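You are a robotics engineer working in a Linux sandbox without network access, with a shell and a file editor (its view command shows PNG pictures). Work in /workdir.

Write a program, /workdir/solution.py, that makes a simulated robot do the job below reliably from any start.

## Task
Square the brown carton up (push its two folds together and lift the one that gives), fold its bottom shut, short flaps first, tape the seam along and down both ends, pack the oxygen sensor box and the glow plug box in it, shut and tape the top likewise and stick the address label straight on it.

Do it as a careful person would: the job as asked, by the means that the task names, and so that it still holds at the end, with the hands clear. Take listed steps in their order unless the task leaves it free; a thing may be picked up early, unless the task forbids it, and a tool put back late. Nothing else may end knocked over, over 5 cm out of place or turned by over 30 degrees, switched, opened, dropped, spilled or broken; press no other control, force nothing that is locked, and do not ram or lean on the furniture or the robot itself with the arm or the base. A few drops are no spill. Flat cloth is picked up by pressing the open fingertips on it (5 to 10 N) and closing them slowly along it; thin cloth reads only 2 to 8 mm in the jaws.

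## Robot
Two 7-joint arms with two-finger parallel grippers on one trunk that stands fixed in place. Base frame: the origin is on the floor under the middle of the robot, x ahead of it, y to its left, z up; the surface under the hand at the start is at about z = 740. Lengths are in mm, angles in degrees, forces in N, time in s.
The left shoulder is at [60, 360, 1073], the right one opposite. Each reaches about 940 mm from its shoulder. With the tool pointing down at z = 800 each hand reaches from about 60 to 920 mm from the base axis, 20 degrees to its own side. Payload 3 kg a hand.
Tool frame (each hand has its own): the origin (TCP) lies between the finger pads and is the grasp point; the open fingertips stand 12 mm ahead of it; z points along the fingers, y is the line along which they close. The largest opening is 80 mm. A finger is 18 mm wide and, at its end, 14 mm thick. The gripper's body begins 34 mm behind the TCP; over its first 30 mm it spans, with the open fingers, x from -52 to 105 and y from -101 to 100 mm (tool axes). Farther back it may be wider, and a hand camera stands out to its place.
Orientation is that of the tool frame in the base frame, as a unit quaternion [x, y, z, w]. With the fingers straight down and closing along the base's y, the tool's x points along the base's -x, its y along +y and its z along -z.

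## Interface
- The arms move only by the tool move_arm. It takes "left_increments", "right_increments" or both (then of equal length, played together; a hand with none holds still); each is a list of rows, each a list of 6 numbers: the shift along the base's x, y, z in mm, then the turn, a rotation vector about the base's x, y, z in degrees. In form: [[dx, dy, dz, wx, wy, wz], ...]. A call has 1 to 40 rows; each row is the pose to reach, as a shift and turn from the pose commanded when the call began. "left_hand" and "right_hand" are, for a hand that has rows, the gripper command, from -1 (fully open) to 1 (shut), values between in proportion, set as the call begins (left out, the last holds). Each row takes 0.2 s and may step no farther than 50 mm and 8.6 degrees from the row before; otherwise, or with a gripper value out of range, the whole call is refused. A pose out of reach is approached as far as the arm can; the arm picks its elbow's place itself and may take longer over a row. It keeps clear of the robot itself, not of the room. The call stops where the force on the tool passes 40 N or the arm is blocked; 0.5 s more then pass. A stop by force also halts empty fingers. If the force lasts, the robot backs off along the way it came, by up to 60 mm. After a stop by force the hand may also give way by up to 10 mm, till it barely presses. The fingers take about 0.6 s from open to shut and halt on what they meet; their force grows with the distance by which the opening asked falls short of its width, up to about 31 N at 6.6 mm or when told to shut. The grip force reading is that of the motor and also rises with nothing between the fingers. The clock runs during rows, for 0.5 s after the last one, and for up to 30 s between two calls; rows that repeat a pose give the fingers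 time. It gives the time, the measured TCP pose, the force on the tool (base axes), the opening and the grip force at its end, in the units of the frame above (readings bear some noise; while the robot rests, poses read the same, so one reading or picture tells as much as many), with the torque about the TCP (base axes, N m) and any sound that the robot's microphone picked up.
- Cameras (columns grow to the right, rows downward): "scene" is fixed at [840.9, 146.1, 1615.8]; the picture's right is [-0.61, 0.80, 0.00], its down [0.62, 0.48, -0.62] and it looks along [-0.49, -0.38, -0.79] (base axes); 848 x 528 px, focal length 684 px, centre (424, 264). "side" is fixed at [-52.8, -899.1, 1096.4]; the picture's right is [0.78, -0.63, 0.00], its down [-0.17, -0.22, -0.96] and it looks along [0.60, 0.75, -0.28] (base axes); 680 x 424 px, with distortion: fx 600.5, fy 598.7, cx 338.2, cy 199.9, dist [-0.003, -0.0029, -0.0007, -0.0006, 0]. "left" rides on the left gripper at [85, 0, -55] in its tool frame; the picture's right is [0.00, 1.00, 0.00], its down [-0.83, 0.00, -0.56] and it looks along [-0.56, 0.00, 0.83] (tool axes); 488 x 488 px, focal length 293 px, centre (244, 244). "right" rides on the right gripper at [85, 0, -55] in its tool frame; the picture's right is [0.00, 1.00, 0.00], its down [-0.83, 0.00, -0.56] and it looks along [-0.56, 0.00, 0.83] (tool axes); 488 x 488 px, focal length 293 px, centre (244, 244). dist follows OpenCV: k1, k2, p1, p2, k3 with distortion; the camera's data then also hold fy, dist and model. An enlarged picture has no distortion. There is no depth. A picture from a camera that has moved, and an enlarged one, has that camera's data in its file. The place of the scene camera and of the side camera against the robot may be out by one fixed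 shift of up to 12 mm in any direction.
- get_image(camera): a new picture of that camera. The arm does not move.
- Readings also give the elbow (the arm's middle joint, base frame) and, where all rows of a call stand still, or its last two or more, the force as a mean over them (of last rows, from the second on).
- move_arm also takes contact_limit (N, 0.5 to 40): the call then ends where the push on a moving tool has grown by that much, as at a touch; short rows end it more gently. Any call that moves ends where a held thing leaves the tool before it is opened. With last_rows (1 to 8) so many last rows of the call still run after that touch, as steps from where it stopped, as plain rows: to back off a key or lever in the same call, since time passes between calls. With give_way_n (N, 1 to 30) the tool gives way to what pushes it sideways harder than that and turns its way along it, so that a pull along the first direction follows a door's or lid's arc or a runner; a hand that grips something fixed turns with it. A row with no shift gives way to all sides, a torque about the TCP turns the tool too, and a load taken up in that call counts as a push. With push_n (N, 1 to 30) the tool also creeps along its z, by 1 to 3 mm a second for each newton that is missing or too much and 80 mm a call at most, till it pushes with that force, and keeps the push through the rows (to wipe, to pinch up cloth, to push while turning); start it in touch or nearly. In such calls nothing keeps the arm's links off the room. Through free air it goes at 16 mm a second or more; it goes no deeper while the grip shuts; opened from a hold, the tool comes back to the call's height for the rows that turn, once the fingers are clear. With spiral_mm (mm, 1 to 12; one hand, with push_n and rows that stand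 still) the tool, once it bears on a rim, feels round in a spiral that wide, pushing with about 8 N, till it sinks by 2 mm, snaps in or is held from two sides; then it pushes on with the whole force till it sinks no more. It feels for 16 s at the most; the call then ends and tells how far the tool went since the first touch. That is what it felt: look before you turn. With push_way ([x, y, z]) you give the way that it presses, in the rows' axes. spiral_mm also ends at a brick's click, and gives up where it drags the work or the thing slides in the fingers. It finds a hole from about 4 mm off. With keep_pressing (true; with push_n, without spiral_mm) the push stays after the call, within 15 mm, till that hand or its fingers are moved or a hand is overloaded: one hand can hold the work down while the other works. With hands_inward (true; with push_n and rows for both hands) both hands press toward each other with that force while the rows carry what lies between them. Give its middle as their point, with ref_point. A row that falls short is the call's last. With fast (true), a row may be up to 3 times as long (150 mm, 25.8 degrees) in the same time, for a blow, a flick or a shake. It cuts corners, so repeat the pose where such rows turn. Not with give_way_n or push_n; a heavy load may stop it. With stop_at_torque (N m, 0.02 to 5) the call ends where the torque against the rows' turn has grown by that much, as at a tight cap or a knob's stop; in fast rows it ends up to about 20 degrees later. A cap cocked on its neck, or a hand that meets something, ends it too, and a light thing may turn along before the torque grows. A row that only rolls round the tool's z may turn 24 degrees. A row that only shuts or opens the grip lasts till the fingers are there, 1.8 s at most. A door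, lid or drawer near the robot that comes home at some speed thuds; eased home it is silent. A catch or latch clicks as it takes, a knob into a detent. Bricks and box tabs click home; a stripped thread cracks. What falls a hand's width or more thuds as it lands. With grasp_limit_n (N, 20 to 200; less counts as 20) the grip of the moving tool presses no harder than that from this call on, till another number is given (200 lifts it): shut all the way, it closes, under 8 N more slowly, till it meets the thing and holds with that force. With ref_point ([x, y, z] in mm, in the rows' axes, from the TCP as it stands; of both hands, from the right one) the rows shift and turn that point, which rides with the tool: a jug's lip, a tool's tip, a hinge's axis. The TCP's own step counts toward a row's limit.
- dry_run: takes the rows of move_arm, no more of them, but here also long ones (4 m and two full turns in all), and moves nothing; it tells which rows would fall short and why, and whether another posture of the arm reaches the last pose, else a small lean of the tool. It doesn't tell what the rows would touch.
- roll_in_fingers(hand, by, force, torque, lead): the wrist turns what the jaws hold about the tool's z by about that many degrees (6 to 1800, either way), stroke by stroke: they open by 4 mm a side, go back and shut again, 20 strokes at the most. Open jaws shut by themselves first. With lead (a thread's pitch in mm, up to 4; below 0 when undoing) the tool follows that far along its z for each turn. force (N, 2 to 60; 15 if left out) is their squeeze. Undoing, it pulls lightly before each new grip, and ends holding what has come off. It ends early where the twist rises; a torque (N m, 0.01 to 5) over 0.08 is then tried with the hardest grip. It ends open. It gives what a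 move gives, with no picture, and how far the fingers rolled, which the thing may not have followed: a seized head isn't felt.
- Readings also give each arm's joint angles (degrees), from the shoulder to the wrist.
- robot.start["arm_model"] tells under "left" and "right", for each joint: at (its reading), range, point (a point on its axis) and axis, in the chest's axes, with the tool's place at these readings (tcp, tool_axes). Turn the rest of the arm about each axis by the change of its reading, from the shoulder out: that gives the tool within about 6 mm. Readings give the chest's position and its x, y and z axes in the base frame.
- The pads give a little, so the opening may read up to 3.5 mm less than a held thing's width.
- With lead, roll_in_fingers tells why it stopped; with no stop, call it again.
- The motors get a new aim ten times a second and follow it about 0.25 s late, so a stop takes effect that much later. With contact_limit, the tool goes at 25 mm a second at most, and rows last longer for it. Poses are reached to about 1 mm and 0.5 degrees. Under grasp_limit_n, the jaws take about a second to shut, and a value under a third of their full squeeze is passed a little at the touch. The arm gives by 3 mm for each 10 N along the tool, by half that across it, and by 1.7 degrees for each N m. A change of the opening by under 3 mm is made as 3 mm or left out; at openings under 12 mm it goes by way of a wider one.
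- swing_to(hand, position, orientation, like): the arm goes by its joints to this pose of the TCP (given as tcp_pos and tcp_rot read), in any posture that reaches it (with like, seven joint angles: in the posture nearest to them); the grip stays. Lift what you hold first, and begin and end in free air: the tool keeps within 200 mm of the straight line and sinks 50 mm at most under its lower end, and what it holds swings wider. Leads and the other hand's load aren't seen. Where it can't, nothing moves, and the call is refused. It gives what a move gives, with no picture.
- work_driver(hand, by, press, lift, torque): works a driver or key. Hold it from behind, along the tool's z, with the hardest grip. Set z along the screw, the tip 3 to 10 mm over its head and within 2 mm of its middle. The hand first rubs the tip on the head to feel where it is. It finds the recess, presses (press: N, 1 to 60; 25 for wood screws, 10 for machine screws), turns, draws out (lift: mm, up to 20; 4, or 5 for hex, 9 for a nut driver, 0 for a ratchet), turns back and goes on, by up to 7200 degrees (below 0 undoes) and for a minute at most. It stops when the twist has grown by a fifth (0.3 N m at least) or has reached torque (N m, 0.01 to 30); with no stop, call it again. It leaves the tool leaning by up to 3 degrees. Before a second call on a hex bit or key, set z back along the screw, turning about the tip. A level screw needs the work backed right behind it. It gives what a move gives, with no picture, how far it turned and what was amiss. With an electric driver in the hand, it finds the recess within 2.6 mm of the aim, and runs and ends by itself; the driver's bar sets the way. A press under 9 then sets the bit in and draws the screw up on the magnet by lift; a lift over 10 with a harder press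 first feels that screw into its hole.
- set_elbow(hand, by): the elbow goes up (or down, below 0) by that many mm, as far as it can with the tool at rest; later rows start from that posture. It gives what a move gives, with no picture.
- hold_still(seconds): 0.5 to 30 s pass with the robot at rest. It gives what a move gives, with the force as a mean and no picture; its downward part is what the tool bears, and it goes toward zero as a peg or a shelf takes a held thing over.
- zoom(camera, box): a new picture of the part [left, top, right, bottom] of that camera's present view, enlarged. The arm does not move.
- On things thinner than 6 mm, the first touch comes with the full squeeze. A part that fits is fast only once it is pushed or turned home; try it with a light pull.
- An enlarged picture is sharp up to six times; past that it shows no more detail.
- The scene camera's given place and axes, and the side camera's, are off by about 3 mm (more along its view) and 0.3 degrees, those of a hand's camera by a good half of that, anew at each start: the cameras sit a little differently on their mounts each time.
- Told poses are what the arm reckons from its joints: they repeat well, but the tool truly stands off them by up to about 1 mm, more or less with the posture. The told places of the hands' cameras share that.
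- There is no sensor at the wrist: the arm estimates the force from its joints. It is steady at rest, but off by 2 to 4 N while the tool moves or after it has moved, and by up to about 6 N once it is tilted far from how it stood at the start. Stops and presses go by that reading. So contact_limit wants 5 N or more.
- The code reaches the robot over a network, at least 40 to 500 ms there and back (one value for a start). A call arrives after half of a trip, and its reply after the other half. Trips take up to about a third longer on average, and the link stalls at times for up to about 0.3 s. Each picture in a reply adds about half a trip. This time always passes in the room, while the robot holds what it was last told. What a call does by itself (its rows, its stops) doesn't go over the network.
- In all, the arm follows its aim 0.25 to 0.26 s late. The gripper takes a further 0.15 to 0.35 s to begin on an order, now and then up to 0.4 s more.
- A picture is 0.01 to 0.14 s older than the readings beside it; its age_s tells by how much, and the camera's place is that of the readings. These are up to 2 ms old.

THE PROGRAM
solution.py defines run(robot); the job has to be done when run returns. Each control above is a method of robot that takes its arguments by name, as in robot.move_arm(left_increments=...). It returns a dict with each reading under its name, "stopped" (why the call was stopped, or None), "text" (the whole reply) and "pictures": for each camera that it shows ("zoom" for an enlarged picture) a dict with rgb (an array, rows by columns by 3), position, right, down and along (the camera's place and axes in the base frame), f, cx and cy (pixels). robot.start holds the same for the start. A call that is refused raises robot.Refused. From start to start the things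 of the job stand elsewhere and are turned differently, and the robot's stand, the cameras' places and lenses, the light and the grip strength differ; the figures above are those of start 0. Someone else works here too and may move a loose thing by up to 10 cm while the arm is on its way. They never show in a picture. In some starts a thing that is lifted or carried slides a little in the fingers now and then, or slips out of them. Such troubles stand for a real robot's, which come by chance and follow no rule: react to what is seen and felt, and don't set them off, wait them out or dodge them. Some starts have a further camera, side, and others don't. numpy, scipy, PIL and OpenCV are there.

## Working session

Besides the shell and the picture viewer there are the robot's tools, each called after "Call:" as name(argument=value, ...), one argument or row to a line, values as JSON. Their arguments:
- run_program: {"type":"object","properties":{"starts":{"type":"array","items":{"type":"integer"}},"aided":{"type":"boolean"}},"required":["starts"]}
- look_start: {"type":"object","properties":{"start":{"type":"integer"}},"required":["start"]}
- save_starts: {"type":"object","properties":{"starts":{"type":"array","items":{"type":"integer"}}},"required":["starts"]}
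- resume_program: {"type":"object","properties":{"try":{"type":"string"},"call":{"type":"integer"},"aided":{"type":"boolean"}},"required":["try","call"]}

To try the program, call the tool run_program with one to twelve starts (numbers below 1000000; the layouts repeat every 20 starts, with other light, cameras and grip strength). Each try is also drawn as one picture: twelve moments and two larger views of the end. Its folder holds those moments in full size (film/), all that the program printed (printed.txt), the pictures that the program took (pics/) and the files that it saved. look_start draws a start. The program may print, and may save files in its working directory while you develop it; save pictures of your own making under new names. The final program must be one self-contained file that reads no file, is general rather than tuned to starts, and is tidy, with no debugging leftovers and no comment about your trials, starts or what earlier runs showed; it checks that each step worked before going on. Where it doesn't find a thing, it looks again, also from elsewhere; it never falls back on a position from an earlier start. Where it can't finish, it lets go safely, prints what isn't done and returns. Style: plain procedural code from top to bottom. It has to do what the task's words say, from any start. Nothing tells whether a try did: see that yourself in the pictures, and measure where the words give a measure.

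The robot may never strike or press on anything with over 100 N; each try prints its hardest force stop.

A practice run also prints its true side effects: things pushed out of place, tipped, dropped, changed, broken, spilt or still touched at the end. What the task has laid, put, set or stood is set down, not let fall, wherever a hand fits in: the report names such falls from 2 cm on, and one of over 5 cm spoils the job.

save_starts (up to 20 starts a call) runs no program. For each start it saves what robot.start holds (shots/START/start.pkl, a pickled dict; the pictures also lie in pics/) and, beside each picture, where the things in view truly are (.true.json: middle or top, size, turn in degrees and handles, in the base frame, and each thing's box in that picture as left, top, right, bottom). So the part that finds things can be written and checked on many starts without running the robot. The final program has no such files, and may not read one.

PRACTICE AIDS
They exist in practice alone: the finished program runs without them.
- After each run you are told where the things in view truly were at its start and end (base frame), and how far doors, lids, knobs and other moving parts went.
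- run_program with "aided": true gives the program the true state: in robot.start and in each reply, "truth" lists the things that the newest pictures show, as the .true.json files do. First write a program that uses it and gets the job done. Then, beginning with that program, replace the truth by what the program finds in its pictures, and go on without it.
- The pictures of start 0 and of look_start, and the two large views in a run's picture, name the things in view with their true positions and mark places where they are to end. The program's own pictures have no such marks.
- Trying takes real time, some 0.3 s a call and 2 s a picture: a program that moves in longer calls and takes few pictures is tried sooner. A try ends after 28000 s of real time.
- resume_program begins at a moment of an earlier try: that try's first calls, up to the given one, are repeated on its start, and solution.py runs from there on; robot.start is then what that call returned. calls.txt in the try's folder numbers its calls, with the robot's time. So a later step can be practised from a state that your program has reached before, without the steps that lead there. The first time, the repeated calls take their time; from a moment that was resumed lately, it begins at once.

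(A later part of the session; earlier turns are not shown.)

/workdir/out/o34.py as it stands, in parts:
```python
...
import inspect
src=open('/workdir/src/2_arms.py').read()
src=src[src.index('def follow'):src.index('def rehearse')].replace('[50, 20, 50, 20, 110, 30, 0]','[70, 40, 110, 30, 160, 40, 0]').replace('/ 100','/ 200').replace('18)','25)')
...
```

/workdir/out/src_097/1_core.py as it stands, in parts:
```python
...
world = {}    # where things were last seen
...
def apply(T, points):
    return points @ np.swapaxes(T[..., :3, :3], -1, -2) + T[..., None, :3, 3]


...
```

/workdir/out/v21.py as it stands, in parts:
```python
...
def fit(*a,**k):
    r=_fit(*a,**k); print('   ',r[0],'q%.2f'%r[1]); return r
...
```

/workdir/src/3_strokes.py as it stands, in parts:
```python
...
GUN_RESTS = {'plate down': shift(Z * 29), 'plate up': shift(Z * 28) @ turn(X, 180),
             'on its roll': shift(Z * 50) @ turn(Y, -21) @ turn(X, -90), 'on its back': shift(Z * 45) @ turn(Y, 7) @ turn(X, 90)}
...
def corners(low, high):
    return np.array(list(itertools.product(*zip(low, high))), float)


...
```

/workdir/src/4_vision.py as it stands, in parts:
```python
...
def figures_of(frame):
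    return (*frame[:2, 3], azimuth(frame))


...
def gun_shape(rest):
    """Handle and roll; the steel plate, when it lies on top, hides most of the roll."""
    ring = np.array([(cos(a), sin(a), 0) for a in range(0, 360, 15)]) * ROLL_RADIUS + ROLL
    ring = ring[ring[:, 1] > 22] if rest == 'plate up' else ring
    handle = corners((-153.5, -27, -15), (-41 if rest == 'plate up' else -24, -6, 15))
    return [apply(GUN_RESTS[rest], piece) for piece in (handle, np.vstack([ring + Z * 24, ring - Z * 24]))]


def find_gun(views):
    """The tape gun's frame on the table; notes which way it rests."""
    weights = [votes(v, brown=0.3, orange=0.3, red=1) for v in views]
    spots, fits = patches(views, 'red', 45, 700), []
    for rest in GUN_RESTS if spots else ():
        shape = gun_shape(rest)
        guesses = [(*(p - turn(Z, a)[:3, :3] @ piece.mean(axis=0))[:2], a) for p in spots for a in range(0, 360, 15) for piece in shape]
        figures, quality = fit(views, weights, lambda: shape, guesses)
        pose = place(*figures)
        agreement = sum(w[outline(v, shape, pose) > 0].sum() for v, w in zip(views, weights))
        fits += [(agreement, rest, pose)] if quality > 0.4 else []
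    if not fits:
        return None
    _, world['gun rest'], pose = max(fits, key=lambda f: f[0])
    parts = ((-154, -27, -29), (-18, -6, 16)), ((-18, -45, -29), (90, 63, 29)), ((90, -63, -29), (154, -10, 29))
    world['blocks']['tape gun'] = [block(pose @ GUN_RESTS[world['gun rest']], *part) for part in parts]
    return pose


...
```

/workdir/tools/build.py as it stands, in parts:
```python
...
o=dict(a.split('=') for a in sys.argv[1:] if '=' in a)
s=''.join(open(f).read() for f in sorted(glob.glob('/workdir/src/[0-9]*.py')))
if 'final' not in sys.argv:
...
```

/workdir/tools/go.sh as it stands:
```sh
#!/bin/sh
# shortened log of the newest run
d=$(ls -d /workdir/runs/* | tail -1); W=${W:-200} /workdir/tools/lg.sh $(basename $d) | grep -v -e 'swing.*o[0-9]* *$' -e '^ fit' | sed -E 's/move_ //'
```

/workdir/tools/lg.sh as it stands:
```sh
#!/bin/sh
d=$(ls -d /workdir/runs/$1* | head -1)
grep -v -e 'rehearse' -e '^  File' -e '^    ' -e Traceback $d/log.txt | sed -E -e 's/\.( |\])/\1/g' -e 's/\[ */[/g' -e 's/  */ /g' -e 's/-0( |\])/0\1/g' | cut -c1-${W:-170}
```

View /workdir/out/t.png

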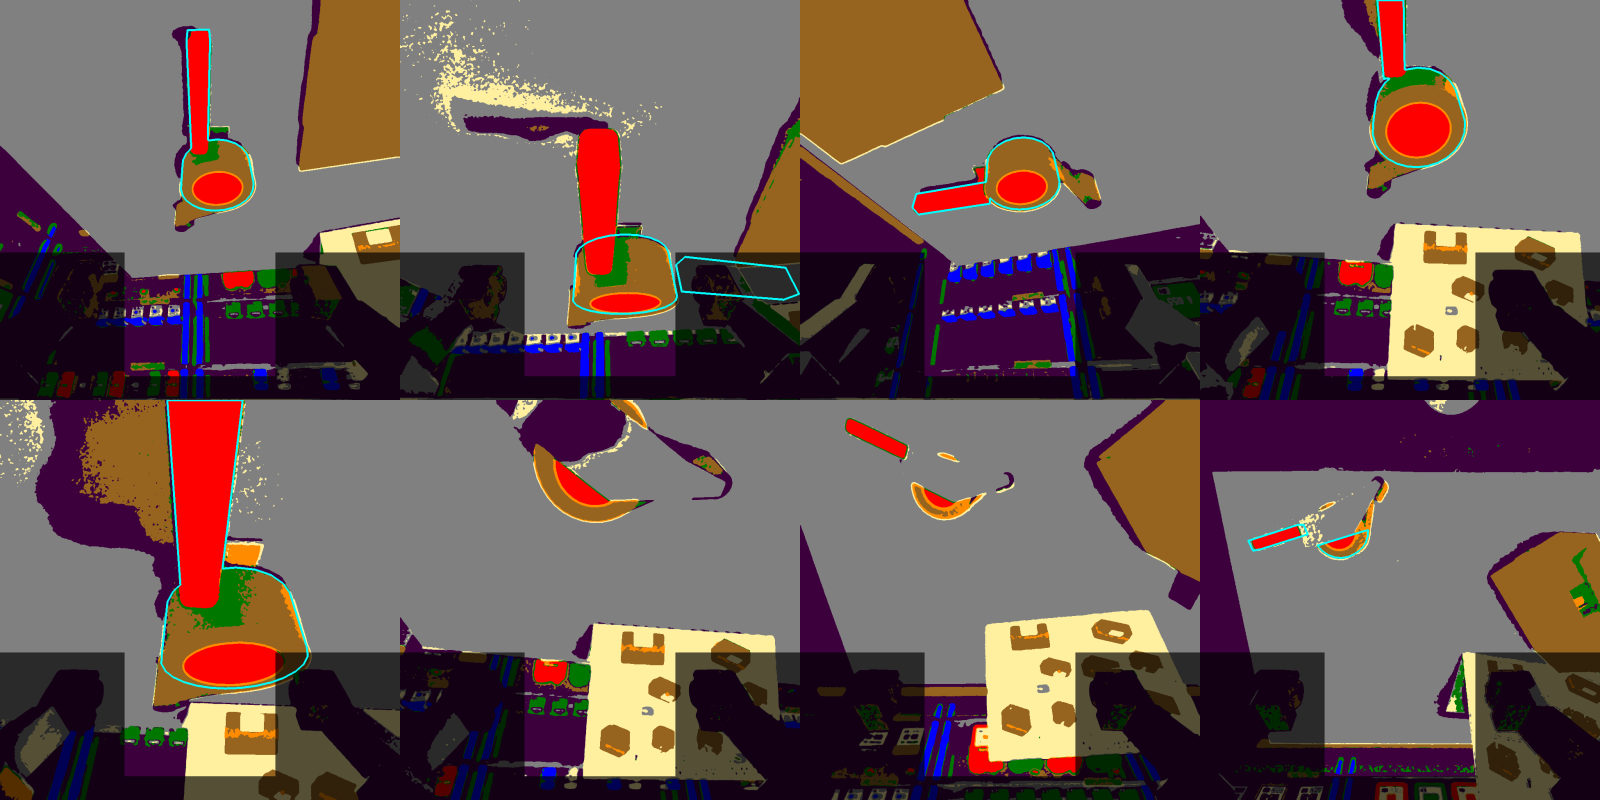

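```bash
cd /workdir && cat > tools/ed.py <<'E'
def sub(f,a,b,n=1):
    s=open(f).read(); assert s.count(a)>=1,(f,a); open(f,'w').write(s.replace(a,b) if n==0 else s.replace(a,b,n))
def between(f,a,b,new):
    s=open(f).read(); i=s.index(a); j=s.index(b,i); open(f,'w').write(s[:i]+new+s[j:])
C,A,S,V,P=['/workdir/src/'+f for f in ('1_core.py','2_arms.py','3_strokes.py','4_vision.py','5_steps.py')]
E
python3 - <<'E'
exec(open('/workdir/tools/ed.py').read())
sub(V,'''    ring = ring[ring[:, 1] > 22] if rest == 'plate up' else ring
    handle = corners((-153.5, -27, -15), (-41 if rest == 'plate up' else -24, -6, 15))
    return [apply(GUN_RESTS[rest], piece) for piece in (handle, np.vstack([ring + Z * 24, ring - Z * 24]))]
''','''    pieces = corners((-153.5, -27, -15), (-24, -6, 15)), np.vstack([ring + Z * 24, ring - Z * 24])
    if rest == 'plate up':
        pieces = corners((-153.5, -27, -15), (-43, -6, 15)), ring[ring[:, 1] > 22] - Z * 24
    return [apply(GUN_RESTS[rest], piece) for piece in pieces]
''')
sub(V,'''        figures, quality = fit(views, weights, lambda: shape, guesses)
''','''        guesses += [figures_of(world['tape gun'])] if 'tape gun' in world else []
        figures, quality = fit(views, weights, lambda: shape, guesses)
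''')
sub(V,"if quality > 0.4 else","if quality > 0.45 else")
E
python3 out/v21.py; python3 tools/build.py verbose=4 extra=dev/x_flip.py
```

```text
098_start1 ['021_right.png']
    [ 535.5 -638.2  351.9] q0.66
    [ 340.6 -610.9  172.2] q0.94
    [ 530.7 -651.7   -5.9] q0.51
    [ 529.1 -651.9   -6.1] q0.49
 -> ('plate down', array([ 535.5, -638.2,   -8.1]))
098_start1 ['024_right.png']
    [ 536.  -637.7   -7.9] q0.64
    [ 496.4 -660.4  191. ] q0.32
    [ 536.8 -641.9   -2. ] q0.37
    [ 524.9 -640.2   -1.4] q0.23
 -> ('plate down', array([ 536. , -637.7,   -7.9]))
098_start1 ['034_right.png']
    [ 538.9 -636.5   -7.8] q0.60
    [ 483.5 -648.1  186.2] q0.62
    [ 542.3 -612.9   15.2] q0.50
    [ 542.8 -613.6    7.8] q0.44
 -> ('plate down', array([ 538.9, -636.5,   -7.8]))
097_start9 ['181_right.png']
    [ 507.3 -537.9   13.4] q0.61
    [ 484.4 -586.1  232.4] q0.43
    [ 490.  -545.9   33.1] q0.54
    [ 494.2 -545.1   33.7] q0.55
 -> ('plate down', array([ 507.3, -537.9,   13.4]))
097_start9 ['184_right.png']
    [ 505.7 -538.2   12.8] q0.69
    [ 459.3 -594.2  228.2] q0.33
    [ 468.1 -552.8   28.3] q0.40
    [ 471.  -553.5   25.4] q0.44
 -> ('plate down', array([ 505.7, -538.2,   12.8]))
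097_start9 ['233_right.png']
    [ 398.8 -648.1  202.2] q0.18
    [ 453.2 -597.2   63.7] q0.51
    [ 417.4 -628.2  205.4] q0.15
    [ 376.3 -630.1  198.1] q0.15
 -> ('plate up', array([ 453.2, -597.2,   63.7]))
097_start9 ['238_left.png', '239_right.png', '244_left.png', '245_right.png']
    [ 126.7 -599.6  197.8] q0.00
    [ 453.8 -596.5   64.8] q0.57
    [ 265.1 -743.2  198.6] q-0.15
    [ 467.2 -596.6   49.4] q-0.20
 -> ('plate up', array([ 453.8, -596.5,   64.8]))
097_start6 ['425_left.png', '426_right.png']
    [ 409.6 -866.5  279.6] q0.01
    [ 352.5 -620.8  106.7] q0.57
    [ 391.3 -836.1  282.8] q-0.02
    [ 388.8 -830.   281.6] q-0.03
 -> ('plate up', array([ 352.5, -620.8,  106.7]))
```

Call:
run_program(
  starts=[1],
  aided=true,
)

```text
start 1: the program ran to its end; ended at 207 s after 129 calls; force stops 0; side effects: none; picture: runs/099_start1/film.png
truly, at the start (base frame, mm): brown carton middle [440.0, -226.0, 742.0], turned -86.0 degrees; oxygen sensor box middle [401.0, 19.0, 760.0], turned 117.0 degrees; brown carton inside top [395.0, -229.0, 828.0], turned -86.0 degrees; glow plug box middle [454.0, 201.0, 757.0], turned 45.0 degrees; address label middle [590.0, 38.0, 815.0], turned -65.0 degrees; label feeder middle [613.0, 49.0, 777.0], turned -65.0 degrees; brown carton left wall middle [437.0, -191.0, 749.0], turned to 2.0 degrees (shut 90.0, open 0.0); brown carton left top flap middle [527.0, -185.0, 749.0], turned to 0.0 degrees (shut 90.0, open 0.0); brown carton front top flap middle [533.0, -220.0, 742.0], turned to 0.0 degrees (shut 90.0, open 0.0); brown carton back wall middle [450.0, -396.0, 752.0], turned to 178.0 degrees (shut 90.0, open 0.0); brown carton left bottom flap middle [348.0, -197.0, 749.0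], turned to 0.0 degrees (shut 90.0, open 0.0); brown carton back top flap middle [544.0, -390.0, 752.0], turned to 0.0 degrees (shut 90.0, open 0.0); brown carton front bottom flap middle [346.0, -232.0, 742.0], turned to 0.0 degrees (shut 90.0, open 0.0); brown carton back bottom flap middle [357.0, -402.0, 752.0], turned to 0.0 degrees (shut 90.0, open 0.0); brown carton right wall middle [452.0, -431.0, 745.0], turned to 2.0 degrees (shut 90.0, open 0.0); brown carton right top flap middle [542.0, -425.0, 745.0], turned to -0.0 degrees (shut 90.0, open 0.0)
truly, at the end (base frame, mm): brown carton middle [440.0, -226.0, 742.0], turned -86.0 degrees; oxygen sensor box middle [401.0, 19.0, 760.0], turned 117.0 degrees; brown carton inside top [395.0, -229.0, 828.0], turned -86.0 degrees; glow plug box middle [454.0, 201.0, 757.0], turned 45.0 degrees; address label middle [590.0, 38.0, 815.0], turned -65.0 degrees
truly, parts that move: brown carton left wall turns from 90 (shut) to 0 (open) degrees: 2 at the start, 2 to 2 on the way, 2 at the end; brown carton left top flap turns from 90 (shut) to 0 (open) degrees: 0 at the start, 0 to 0 on the way, 0 at the end; brown carton front top flap turns from 90 (shut) to 0 (open) degrees: 0 at the start, 0 to 0 on the way, 0 at the end; brown carton back wall turns from 90 (shut) to 0 (open) degrees: 178 at the start, 178 to 178 on the way, 178 at the end; brown carton left bottom flap turns from 90 (shut) to 0 (open) degrees: 0 at the start, 0 to 0 on the way, 0 at the end; brown carton back top flap turns from 90 (shut) to 0 (open) degrees: 0 at the start, 0 to 0 on the way, 0 at the end; brown carton front bottom flap turns from 90 (shut) to 0 (open) degrees: 0 at the start, 0 to 0 on the way, 0 at the end; brown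 carton back bottom flap turns from 90 (shut) to 0 (open) degrees: 0 at the start, 0 to 0 on the way, 0 at the end
FAILED 1 flip Trouble('could not get over the tape gun')
```

```bash
cd /workdir && tools/go.sh | awk '/STEP 1/,0' | sed -E 's/L\[[^]]*\] F\[[^]]*\] o[0-9]* //' | cut -c1-150
```

```text
STEP 1 flip call 10 t 11.3
 #11 swing R[400 -636 1000] F[1 1 -1] o80.0 | [535 -639 769] -9.0 t0 
 #12 R[401 -635 1001] F[0 0 -2] o80.0 
 #13 swing R[401 -635 1001] F[0 0 -1] o80.0 
 #14 R[401 -635 1001] F[0 0 -1] o80.0 
 #15 R[401 -635 1001] F[0 0 -1] o80.0 
 #16 R[401 -635 1001] F[0 0 -1] o80.0 
 gun [535.3 -637.7 -8 ] [535.0, -639.0, 769.0] -9.0
 #18 R[400 -635 840] F[0 -2 0] o80.0 
 gun [536 -637.9 -8 ] [535.0, -639.0, 769.0] -9.0
 #20 R[401 -635 769] F[0 -1 2] o80.0 
 #21 R[400 -635 769] F[0 -1 3] o22.1 | [535 -637 769] -8.0 t0 
 #22 R[401 -635 769] F[0 -1 1] o22.1 
 #23 R[420 -638 871] F[-1 0 -3] o22.1 [-0.1 -0.2 0.1] | [546 -638 820] -8.0 t21 
 gun [546.0, -638.0, 820.0] -8.0 21 True 20.8
 #25 R[479 -646 970] F[-1 1 -4] o22.1 [0 0.1 -0.1] | [572 -642 867] -8.0 t47 
 gun [572.0, -642.0, 867.0] -8.0 47 True 21.0
 #27 R[554 -656 1070] F[-1 0 -6] o22.1 [0.1 0 -0.1] | [602 -646 936] -8.0 t70 
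 gun [602.0, -646.0, 936.0] -8.0 70 True 20.8
 #29 swing R[519 -619 1070] F[1 0 -4] o22.1 [0.2 0 0.1] | [566 -609 935] -8.0 t70 
 #30 R[519 -619 1070] F[0 0 -5] o22.1 [0.1 0.1 0.1] | [568 -608 936] -8.0 t69 
 gun [567.0, -609.0, 936.0] -8.0 69 True 20.6
 #32 R[520 -619 1070] F[2 -5 -4] o22.1 [0 0.1 0 ] | [476 -595 931] 172.0 t107 
 gun [482.0, -596.0, 928.0] 172.0 105 True 21.4
 #34 R[555 -625 1000] F[1 -4 1] o22.1 [-0.2 0.2 -0.2] | [475 -596 878] 172.0 t123 
 gun [475.0, -596.0, 878.0] 172.0 123 True 20.9
 #36 R[608 -631 950] F[-1 -5 0] o22.1 [0.1 0.1 -0.2] | [498 -599 855] 172.0 t139 
 gun [498.0, -599.0, 855.0] 172.0 139 True 20.7
 #38 R[646 -638 888] F[-1 -2 -1] o22.1 [-0.1 0.2 0 ] | [514 -601 824] 172.0 t155 
 gun [514.0, -601.0, 824.0] 172.0 155 True 20.7
 #40 R[666 -641 827] F[0 -3 0] o22.1 [0.2 0.3 0.2] | [523 -602 794] 172.0 t169 
 gun [523.0, -602.0, 794.0] 172.0 169 True 21.4
 #42 R[673 -642 785] F[0 0 -1] o22.1 [-0.2 0 0 ] | [526 -603 772] 172.0 t178 
 gun [525.0, -603.0, 772.0] 172.0 178 True 21.3
 #44 R[673 -642 770] F[2 -1 2] o22.1 [0 0.2 0.1] | [526 -603 768] 172.0 t178 
 gun [525.0, -602.0, 768.0] 172.0 178 True 20.8
 #46 R[672 -641 769] F[1 -1 0] o80.0 [0 0.2 0 ] | [526 -603 767] 172.0 t176 
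 #47 R[672 -641 969] F[1 -2 -1] o80.0 
goal [536.5 -638.5 171.7]
 #48 swing R[672 -641 969] F[0 -2 0] o80.0 
 #49 swing R[399 -459 1220] F[1 -3 0] o80.0 | ?[526 -603 767] 172.0 t176 
 #50 R[400 -461 1220] F[0 -3 0] o80.0 
 #53 swing R[400 -461 1220] F[0 -3 0] o80.0 
 #54 swing R[540 -460 1220] F[0 -2 0] o80.0 
 #55 R[540 -460 1220] F[0 -1 0] o80.0 
 gun [584.9 -586.7 -2.3] [526.0, -603.0, 767.0] 172.0
 edge (np.int64(280), np.float64(0.0))
 tape gun [584.9 -586.7 -2.3] true [526.0, -603.0, 767.0] 172.0
 feeder [610.9 47.9 24.6] true [613.0, 49.0, 777.0] -65.0
 leaflet [862.6 -196.9 12.3] true None None
 oxygen sensor box [400.5 19.1 -62.7] true [401.0, 19.0, 760.0] 117.0
 glow plug box [453.1 200.8 44.3] true [454.0, 201.0, 757.0] 45.0
rest plate up
 #58 swing R[451 -565 1000] F[1 0 0] o80.0 | [526 -603 767] 172.0 t176 
 #59 R[451 -565 1000] F[1 0 0] o80.0 
 #60 swing R[451 -565 1000] F[0 -1 -1] o80.0 
 #61 R[451 -565 1000] F[0 -1 -1] o80.0 
 #62 R[451 -565 1000] F[0 -1 -1] o80.0 
 #63 R[451 -565 1000] F[0 -1 -1] o80.0 
 gun None [526.0, -603.0, 767.0] 172.0
 #65 R[451 -565 1000] F[0 -1 -1] o80.0 
 #66 swing R[451 -565 1000] F[0 -1 -1] o80.0 
 #67 swing R[400 -460 1220] F[-1 -2 1] o80.0 | ?[526 -603 767] 172.0 t176 
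 #68 R[400 -460 1220] F[0 -2 1] o80.0 
 #71 swing R[400 -460 1220] F[-1 -2 0] o80.0 
 #72 swing R[540 -461 1219] F[0 -1 0] o80.0 
 #73 R[540 -459 1221] F[0 -2 0] o80.0 
 gun [585.3 -586.6 -1.9] [526.0, -603.0, 767.0] 172.0
 edge (np.int64(280), np.float64(0.0))
 tape gun [585.3 -586.6 -1.9] true [526.0, -603.0, 767.0] 172.0
 feeder [610.9 47.9 24.6] true [613.0, 49.0, 777.0] -65.0
 leaflet [862.6 -196.9 12.3] true None None
 oxygen sensor box [400.5 19.1 -62.7] true [401.0, 19.0, 760.0] 117.0
 glow plug box [453.1 200.8 44.3] true [454.0, 201.0, 757.0] 45.0
 #76 swing R[451 -566 1000] F[0 1 0] o80.0 | [526 -603 767] 172.0 t176 
 #77 R[451 -566 1000] F[0 0 0] o80.0 
 #78 swing R[451 -566 1000] F[0 0 0] o80.0 
 #79 R[451 -566 1000] F[0 1 0] o80.0 
 #80 R[451 -566 1000] F[0 1 -1] o80.0 
 #81 R[451 -566 1000] F[0 1 0] o80.0 
 gun None [526.0, -603.0, 767.0] 172.0
 #83 R[451 -566 1000] F[0 1 0] o80.0 
 #84 swing R[451 -566 1000] F[-1 0 0] o80.0 
 #85 swing R[400 -460 1220] F[1 -3 0] o80.0 | ?[526 -603 767] 172.0 t176 
 #86 R[400 -460 1220] F[1 -3 0] o80.0 
 #89 swing R[400 -460 1220] F[1 -3 0] o80.0 
 #90 swing R[540 -460 1219] F[0 -1 0] o80.0 
 #91 R[540 -460 1220] F[0 -1 0] o80.0 
 gun [584.2 -587 -2.1] [526.0, -603.0, 767.0] 172.0
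 edge (np.int64(280), np.float64(0.0))
 tape gun [584.2 -587 -2.1] true [526.0, -603.0, 767.0] 172.0
 feeder [610.9 47.9 24.6] true [613.0, 49.0, 777.0] -65.0
 leaflet [862.6 -196.9 12.3] true None None
 oxygen sensor box [400.5 19.1 -62.7] true [401.0, 19.0, 760.0] 117.0
 glow plug box [453.1 200.8 44.3] true [454.0, 201.0, 757.0] 45.0
 #94 swing R[450 -566 1000] F[0 0 0] o80.0 | [526 -603 767] 172.0 t176 
 #95 R[450 -566 999] F[0 0 0] o80.0 
 #96 swing R[450 -565 999] F[-1 0 0] o80.0 
 #97 R[450 -565 999] F[-1 0 0] o80.0 
 #98 R[450 -565 999] F[0 0 0] o80.0 
 #99 R[450 -565 999] F[0 0 0] o80.0 
 gun None [526.0, -603.0, 767.0] 172.0
 #101 R[450 -565 999] F[0 0 0] o80.0 
 #102 swing R[450 -565 999] F[0 0 0] o80.0 
 #103 swing R[400 -460 1220] F[1 -2 -2] o80.0 | ?[526 -603 767] 172.0 t176 
 #104 R[399 -460 1220] F[1 -1 -1] o80.0 
 #107 swing R[399 -460 1220] F[0 -2 -1] o80.0 
 #108 swing R[540 -460 1219] F[-1 -2 -1] o80.0 
 #109 R[540 -461 1220] F[0 -1 -1] o80.0 
 gun [584.3 -586.8 -2.1] [526.0, -603.0, 767.0] 172.0
 edge (np.int64(280), np.float64(0.0))
 tape gun [584.3 -586.8 -2.1] true [526.0, -603.0, 767.0] 172.0
 feeder [610.9 47.9 24.6] true [613.0, 49.0, 777.0] -65.0
 leaflet [862.6 -196.9 12.3] true None None
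 oxygen sensor box [400.5 19.1 -62.7] true [401.0, 19.0, 760.0] 117.0
 glow plug box [453.1 200.8 44.3] true [454.0, 201.0, 757.0] 45.0
 #112 swing R[450 -566 1000] F[1 1 0] o80.0 | [526 -603 767] 172.0 t176 
 #113 R[450 -565 1000] F[1 1 0] o80.0 
 #114 swing R[450 -565 1000] F[1 0 0] o80.0 
 #115 R[450 -565 1000] F[1 0 0] o80.0 
 #116 R[450 -565 1000] F[1 0 -1] o80.0 
 #117 R[450 -565 1000] F[1 0 -1] o80.0 
 gun None [526.0, -603.0, 767.0] 172.0
 #119 R[450 -565 1000] F[1 0 -1] o80.0 
 #120 swing R[450 -565 1000] F[1 0 -1] o80.0 
 #121 swing R[400 -460 1220] F[1 -2 -1] o80.0 | ?[526 -603 767] 172.0 t176 
 #122 R[401 -460 1220] F[0 -2 -1] o80.0 
 #125 swing R[400 -460 1220] F[0 -2 -1] o80.0 
 #126 swing R[540 -460 1220] F[-1 -3 1] o80.0 
 #127 R[540 -460 1221] F[-1 -3 1] o80.0 
 gun [585.2 -586.9 -1.9] [526.0, -603.0, 767.0] 172.0
 edge (np.int64(280), np.float64(0.0))
 tape gun [585.2 -586.9 -1.9] true [526.0, -603.0, 767.0] 172.0
 feeder [610.9 47.9 24.6] true [613.0, 49.0, 777.0] -65.0
 leaflet [862.6 -196.9 12.3] true None None
 oxygen sensor box [400.5 19.1 -62.7] true [401.0, 19.0, 760.0] 117.0
 glow plug box [453.1 200.8 44.3] true [454.0, 201.0, 757.0] 45.0
FAILED 1 flip Trouble('could not get over the tape gun')
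<run_path>.Trouble: could not get over the tape gun
```

```bash
cd /workdir && wc -l src/*.py && cat src/1_core.py
```

```text
  165 src/1_core.py
  230 src/2_arms.py
  284 src/3_strokes.py
  374 src/4_vision.py
  472 src/5_steps.py
 1525 total
"""Erect, tape, pack, shut and label a carton with two arms.

Poses are 4 x 4 matrices in the base frame (mm). Each two-handed stroke is laid out in the
carton's own frame; a model of the arms then picks the place on the table where it fits.
"""
import itertools

import cv2
import numpy as np
from scipy.optimize import minimize
from scipy.spatial.transform import Rotation

X, Y, Z = np.eye(3)
HANDS = ('left', 'right')
SIDE = {'left': 1, 'right': -1}
TABLE = 740.0
GIVE = 0.28       # mm by which an arm yields to each newton

bot = {}      # the robot, its last reply, the poses commanded and the sounds heard
world = {}    # where things were last seen


class Trouble(Exception):
    """A step did not go as it should."""


# ------------------------------------------------------------------ geometry
def sin(degrees):
    return np.sin(np.radians(degrees))


def cos(degrees):
    return np.cos(np.radians(degrees))


def unit(v):
    return np.asarray(v, float) / np.linalg.norm(v)


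def shift(v):
    T = np.eye(4)
    T[:3, 3] = v
    return T


def turn(axis, degrees):
    T = np.eye(4)
    T[:3, :3] = Rotation.from_rotvec(np.radians(degrees) * np.asarray(axis, float)).as_matrix()
    return T


def place(x, y, azimuth, height=0.0):
    return shift((x, y, TABLE + height)) @ turn(Z, azimuth)


def tool(at, fingers, camera):
    """The tool pose at a point, with the fingers one way and the camera's side toward another."""
    T = shift(at)
    T[:3, 2] = unit(fingers)
    T[:3, 1] = unit(np.cross(fingers, camera))
    T[:3, 0] = np.cross(T[:3, 1], T[:3, 2])
    return T


def raised(T, by):
    return shift(Z * by) @ T


def azimuth(T):
    return np.degrees(np.arctan2(T[..., 1, 0], T[..., 0, 0]))


def apply(T, points):
    return points @ np.swapaxes(T[..., :3, :3], -1, -2) + T[..., None, :3, 3]


def twist(a, b):
    """The turn from pose a to pose b, as a rotation vector in degrees."""
    return np.degrees(Rotation.from_matrix(b[..., :3, :3] @ np.swapaxes(a[..., :3, :3], -1, -2)).as_rotvec())


def apart(a, b):
    return np.linalg.norm(a[:3, 3] - b[:3, 3]) + 2 * np.linalg.norm(twist(a, b))


def blend(a, b, part):
    T = np.array(a)
    T[..., :3, :3] = Rotation.from_rotvec(np.radians(twist(a, b)) * part).as_matrix() @ a[..., :3, :3]
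    T[..., :3, 3] += (b[..., :3, 3] - a[..., :3, 3]) * part
    return T


def filled(path, step, swivel):
    """The path with poses put in between; each of its entries is a stack of poses."""
    rows = [path[0]]
    for a, b in zip(path, path[1:]):
        way = np.linalg.norm(b[..., :3, 3] - a[..., :3, 3], axis=-1).max()
        count = int(np.ceil(max(1, way / step, np.linalg.norm(twist(a, b), axis=-1).max() / swivel)))
        rows += [blend(a, b, k / count) for k in range(1, count + 1)]
    return rows


# ------------------------------------------------------------------ moving
def call(control, **arguments):
    reply = getattr(bot['robot'], control)(**arguments)
    if 'left_tcp_pos' in reply:
        bot['reply'] = reply
    for line in reply.get('text', '').splitlines():
        if line.startswith('heard:'):
            bot['heard'] += line[6:].replace(',', ' ').split()
    return reply


def reading(hand, name):
    return np.array(bot['reply'][hand + '_' + name], float)


def measured(hand):
    T = shift(reading(hand, 'tcp_pos'))
    T[:3, :3] = Rotation.from_quat(reading(hand, 'tcp_rot')).as_matrix()
    return T


def move(paths, speed=50.0, swivel=25.0, opening=None, **options):
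    """Take the hands through their poses together, at no more than speed mm/s and swivel degrees/s."""
    hands = list(paths)
    keys = np.stack([[bot[h], *np.reshape(paths[h], (-1, 4, 4))] for h in hands], axis=1)
    rows = filled(keys, speed / 5, swivel / 5)[1:]
    size = min(40, int(850 / swivel))
    for first in range(0, len(rows), size):
        part = np.array(rows[first:first + size])
        for i, h in enumerate(hands):
            options[h + '_increments'] = np.hstack([part[:, i, :3, 3] - bot[h][:3, 3], twist(bot[h], part[:, i])]).round(3).tolist()
            if opening is not None:
                options[h + '_hand'] = 1 - opening / 40
        reply = call('move_arm', **options)
        short = 'out of reach' in reply['text']
        for i, h in enumerate(hands):
            bot[h] = measured(h) if reply['stopped'] or short or 'push_n' in options else part[-1, i]
            if 'push_n' in options and not reply['stopped']:
                bot[h][:3, 3] += np.array(options.get('push_way', bot[h][:3, 2])) * options['push_n'] * GIVE
        if reply['stopped'] and 'as much as was asked' in reply['stopped']:
            return True
        if reply['stopped'] or short:
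            raise Trouble(reply['stopped'] or 'a pose was out of reach')
    return False


def stroke(frame, paths, rows=slice(None), **options):
    """Play some of the poses of a stroke that is laid out in a frame."""
    return move({h: frame @ np.array(p)[rows] for h, p in paths.items()}, **options)


def feel_way(frame, paths, rows, limit=12, **options):
    """Play poses where nothing should be in the way."""
    if stroke(frame, paths, rows, contact_limit=limit, **options):
        raise Trouble('a hand met something in its way')


def nudge(hands, way, **options):
    return move({h: shift(way) @ bot[h] for h in hands}, **options)


def jaws(hands, opening, **options):
    move({h: [bot[h]] * 4 for h in hands}, opening=opening, **options)
```

```bash
cd /workdir && cat src/2_arms.py
```

```text
# ------------------------------------------------------------------ a model of the arms
# Balls (x, y, z, radius) that cover a hand in its tool frame; the first four are its fingers.
HAND = np.array([(0, y, z, r) for y, z, r in ((-27, 2, 10), (27, 2, 10), (-33, -20, 12), (33, -20, 12))]
                + [(0, y, -52, 18) for y in range(-84, 85, 24)] + [(0, y, -76, 25) for y in range(-76, 77, 38)]
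                + [(-39, 0, -60, 15), (-39, 0, -72, 15), (100, 0, -67, 19), (65, 0, -80, 14), (0, 0, -135, 48),
                   (15, 68, -132, 27), (15, -68, -132, 27), (0, 0, -195, 52), (0, 0, -235, 54)], float)
NO_LOAD = np.zeros((0, 4))
USUAL_JOINTS = np.array([0, 0, 0, 120, 0, 60, -45.0])
REST = np.array([-20, -20, 0, 120, 0, 80, -20.0])


def load_arms(start):
    chest, axes = np.array(start['chest position']), np.array(start['chest axes']).T
    for h in HANDS:
        model = start['arm_model'][h]
        axis = np.array([unit(axes @ a) for a in model['axis']])
        tip = shift(chest + axes @ model['tcp'])
        tip[:3, :3] = Rotation.from_matrix(axes @ np.array(model['tool_axes']).T).as_matrix()
        bot[h, 'arm'] = dict(at=np.array(model['at']), range=np.array(model['range']).T, axis=axis, tip=tip,
                             point=np.array(model['point']) @ axes.T + chest, cross=np.array([np.cross(np.eye(3), a) for a in axis]))


def forward(hand, joints):
    """Tool poses, joint points and joint axes for rows of joint angles."""
    arm = bot[hand, 'arm']
    angle = (joints - arm['at'])[..., None, None]
    turns = np.eye(3) + sin(angle) * arm['cross'] + (1 - cos(angle)) * (arm['cross'] @ arm['cross'])
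    T = np.tile(np.eye(4), (len(joints), 1, 1))
    points, axes = np.zeros((2, len(joints), 7, 3))
    for i in range(7):
        points[:, i], axes[:, i] = T[:, :3, :3] @ arm['point'][i] + T[:, :3, 3], T[:, :3, :3] @ arm['axis'][i]
        T[:, :3, :3] = T[:, :3, :3] @ turns[:, i]
        T[:, :3, 3] = points[:, i] - T[:, :3, :3] @ arm['point'][i]
    return T @ arm['tip'], points, axes


def inverse(hand, joints, goals, rounds):
    """The least joint motion toward the goals, and by how many mm they are still missed."""
    low, high = bot[hand, 'arm']['range']
    for i in range(rounds + 1):
        T, points, axes = forward(hand, joints)
        M = goals[:, :3, :3] @ np.swapaxes(T[:, :3, :3], 1, 2)
        spin = (M - np.swapaxes(M, 1, 2))[:, [2, 0, 1], [1, 2, 0]] / 2
        size = np.linalg.norm(spin, axis=1) + 1e-9
        spin *= (np.arctan2(size, (np.trace(M, axis1=1, axis2=2) - 1) / 2) / size)[:, None]
        error = np.hstack([(goals[:, :3, 3] - T[:, :3, 3]) / 1000, spin])
        if i == rounds:
            return joints, np.linalg.norm(error * [1000, 1000, 1000, 200, 200, 200], axis=1)
        J = np.concatenate([np.cross(axes, T[:, None, :3, 3] - points) / 1000, axes], axis=2)
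        for _ in range(2):
            change = np.degrees(J @ np.linalg.solve(np.swapaxes(J, 1, 2) @ J + 1e-5 * np.eye(6), error[..., None]))[..., 0]
            J = J * ~((joints <= low) & (change < 0) | (joints >= high) & (change > 0))[..., None]
        change *= np.minimum(1, 30 / (np.abs(change).max(axis=1, keepdims=True) + 1e-9))
        joints = np.clip(joints + change, low, high)


def balls(hand, joints, load=NO_LOAD):
    """Balls that cover hand, load and arm (the six last are its fixed stand), for joint angles of any shape."""
    T, P, A = forward(hand, joints.reshape(-1, 7))
    ahead = A[:, 4] * np.sign(np.sum(A[:, 4] * (P[:, 4] - P[:, 3]), axis=1, keepdims=True))
    links = [(P[:, 4] - ahead * d - A[:, 5] * s * SIDE[hand], r) for d, s, r in
             ((0, 0, 58), (0, 70, 58), (65, 90, 34), (120, 82, 32), (175, 50, 48), (230, 0, 60), (310, 0, 60))]
    links += [(P[:, 3] + A[:, 3] * s, 62) for s in (-55, 55)] + [(P[:, 0] + (P[:, 2] - P[:, 0]) * t, 62) for t in (0.85, 0.6)]
    links += [(P[:, 0] + (P[:, 2] - P[:, 0]) * 0.35, 62)] + [(P[:, 1] + A[:, 1] * s, 62) for s in (-70, 70)]
    links += [(P[:, 0] - Z * d, 75) for d in (0, 100, 200)]
    held = np.vstack([HAND, load])
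    middles = np.concatenate([apply(T, held[:, :3]), np.stack([c for c, r in links], axis=1)], axis=1)
    radii = np.r_[held[:, 3], [r for c, r in links]]
    return middles.reshape(*joints.shape[:-1], -1, 3), radii


def gap(a, b):
    """The least distance between two sets of balls."""
    square = (a[0] ** 2).sum(-1)[..., :, None] + (b[0] ** 2).sum(-1)[..., None, :] - 2 * a[0] @ np.swapaxes(b[0], -1, -2)
    return (np.sqrt(np.maximum(square, 0)) - a[1][:, None] - b[1]).min(axis=(-1, -2))


def clearance(middles, radii, ignore=()):
    """The least distance of balls from the things that stand on the table."""
    least = np.full(middles.shape[:-2], 1000.0)
    for name, blocks in world['blocks'].items():
        for T, half in blocks if name not in ignore else ():
            out = np.abs((middles - T[:3, 3]) @ T[:3, :3]) - half
            distance = np.linalg.norm(np.maximum(out, 0), axis=-1) + np.minimum(out.max(axis=-1), 0)
            least = np.minimum(least, (distance - radii).min(axis=-1))
    return least


def lack(have, want):
    """A cost that is nil where there is as much room as wanted, and 10 where there is none."""
    return 10 * (np.maximum(want - have, 0) / want) ** 2


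def other(hand):
    return HANDS[1 - HANDS.index(hand)]


def arm_now(hand):
    return balls(hand, reading(hand, 'joint angles'), bot[hand, 'load'])


def follow(hand, rows, seeds, ignore=('carton',), load=NO_LOAD, beside=None):
    """For each column of rows of tool poses: the cost of the best posture that follows it, and its joint angles."""
    count = rows.shape[1]
    spread = np.random.default_rng(0).uniform(-1, 1, (seeds, 7)) * [50, 20, 50, 20, 110, 30, 0]
    spread[:2] = 0
    spread[:, 6] = np.resize([-75, 75], seeds)
    joints = np.tile(USUAL_JOINTS + spread, (count, 1))
    joints[:, 0] += np.repeat(np.degrees(np.arctan2(360 - rows[0, :, 1, 3] * SIDE[hand], rows[0, :, 0, 3])), seeds)
    goals = np.repeat(rows, seeds, axis=1)
    joints, miss = inverse(hand, joints, goals[0], 18)
    track = [joints]
    for goal in goals[1:]:
        joints, missed = inverse(hand, joints, goal, 3)
        miss = np.maximum(miss, missed)
        track.append(joints)
    track = np.array(track)
    low, high = bot[hand, 'arm']['range']
    cost = 10 * np.maximum(miss - 1, 0) + lack(np.minimum(track - low, high - track).min(axis=(0, 2)), 10)
    cost += np.maximum(np.abs(np.diff(track, axis=0, prepend=track[:1])).max(axis=(0, 2)) - 25, 0) / 2
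    cost += np.abs(track[..., [0, 2]]).max(axis=(0, 2)) / 100
    alive = np.flatnonzero(cost < 100)
    if len(alive):
        stand, rooms = arm_now(other(hand)), []
        for i, joints in enumerate(track[:, alive]):
            middles, radii = balls(hand, joints, load)
            moving, height = (middles[:, :-6], radii[:-6]), middles[..., 2] - radii - TABLE
            rooms.append([lack(clearance(*moving, ignore), 15), lack(height[:, 4:len(HAND)].min(axis=1), 15),
                          lack(height[:, -17:-8].min(axis=1), 50), lack(gap(moving, (stand[0][-6:], stand[1][-6:])), 30),
                          lack(gap((middles[:, :-15], radii[:-15]), (middles[:, -6:], radii[-6:])), 30)])
            if beside is not None:
                rooms[-1].append(lack(gap(moving, (beside[0][i, alive // seeds], beside[1])) + 5, 20))
        cost[alive] += np.max(rooms, axis=0).sum(axis=0)
    best = np.arange(count) * seeds + cost.reshape(count, seeds).argmin(axis=1)
    return cost[best], track[:, best]


def rehearse(paths, seeds=4, loads={}, **options):
    """The cost of playing paths together, and the joint angles. A path's entries are poses or stacks of alternatives."""
    hands = list(paths)
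    keys = np.concatenate([np.reshape(paths[h], (len(paths[h]), -1, 4, 4)) for h in hands], axis=1)
    rows = np.split(np.array(filled(keys, 70, 16)), len(hands), axis=1)
    total, tracks, beside = 0, {}, None
    for h, own in zip(hands, rows):
        cost, tracks[h] = follow(h, own, seeds, load=loads.get(h, NO_LOAD), beside=beside, **options)
        total = total + cost
        beside = balls(h, tracks[h], loads.get(h, NO_LOAD))
    return total, tracks


def at(frames, paths):
    """A stroke put into each of several frames."""
    return {h: np.asarray(frames) @ np.array(p)[:, None] for h, p in paths.items()}


def easiest(options, lay_out, **how):
    """The one of several options whose stroke the arms play most easily."""
    strokes = [lay_out(option) for option in options]
    cost = rehearse({h: np.stack([s[h] for s in strokes], axis=1) for h in strokes[0]}, **how)[0]
    return options[int(cost.argmin())]


# ------------------------------------------------------------------ going from one stroke to the next
def swing(hand, joints, halvings=2):
    """Go to a posture by the joints; a swing that is refused as a whole is tried in halves."""
    T = forward(hand, joints[None])[0][0]
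    try:
        reply = call('swing_to', hand=hand, position=T[:3, 3].tolist(), like=joints.tolist(),
                     orientation=Rotation.from_matrix(T[:3, :3]).as_quat().tolist())
    except bot['robot'].Refused:
        if not halvings:
            raise
        swing(hand, (reading(hand, 'joint angles') + joints) / 2, halvings - 1)
        return swing(hand, joints, halvings - 1)
    bot[hand] = measured(hand)
    if reply['stopped']:
        raise Trouble(reply['stopped'])


def room_on_way(legs):
    """The least room that swings by the joints, one after the other, leave to the things and the other arm."""
    now = {h: reading(h, 'joint angles') for h in HANDS}
    least = []
    for hand, joints in legs:
        middles, radii = balls(hand, np.linspace(now[hand], joints, 20), bot[hand, 'load'])
        moving = middles[:, :-6], radii[:-6]
        room = np.minimum(clearance(*moving), gap(moving, balls(other(hand), now[other(hand)], bot[other(hand), 'load'])) + 20)
        least.append(np.minimum(room, (moving[0][..., 2] - moving[1]).min(axis=1) - TABLE)[1:].min())
        now[hand] = joints
    return min(least)


def travel(goals):
    """Swing the arms to postures, directly where there is room, else by way of their rest."""
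    direct = [[(h, goals[h]) for h in order] for order in itertools.permutations(goals)]
    detours = [[(h, REST) for h in first] + legs
               for first in (['left'], ['right'], HANDS, HANDS[::-1]) for legs in direct]
    routes = [legs for legs in direct + detours if all(h in goals or not bot[h, 'busy'] for h, joints in legs)]
    refusal = None
    for attempt in range(4):
        legs = routes.pop(int(np.argmax([min(room_on_way(legs), 35) for legs in routes])))
        try:
            for hand, joints in legs:
                if np.abs(joints - reading(hand, 'joint angles')).max() > 1:
                    swing(hand, joints)
            return
        except bot['robot'].Refused as error:
            refusal = error
            if not routes:
                break
    raise Trouble('no way for the arm: %s' % refusal)


def rest(*hands):
    travel({h: REST for h in hands})


def take_up(frame, paths, **how):
    """Bring the hands to the start of a stroke, in postures that can play all of it."""
    cost, tracks = rehearse(at([frame], paths), seeds=40, **how)
    if cost[0] > 60:
        raise Trouble('the arms have no room for this')
    goals = {h: track[0, 0] for h, track in tracks.items()}
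    for h in HANDS:
        if h not in goals and not bot[h, 'busy'] and gap(balls(other(h), tracks[other(h)]), arm_now(h)).min() < 60:
            goals[h] = REST
    travel(goals)
    stroke(frame, paths, slice(1), speed=100)
```

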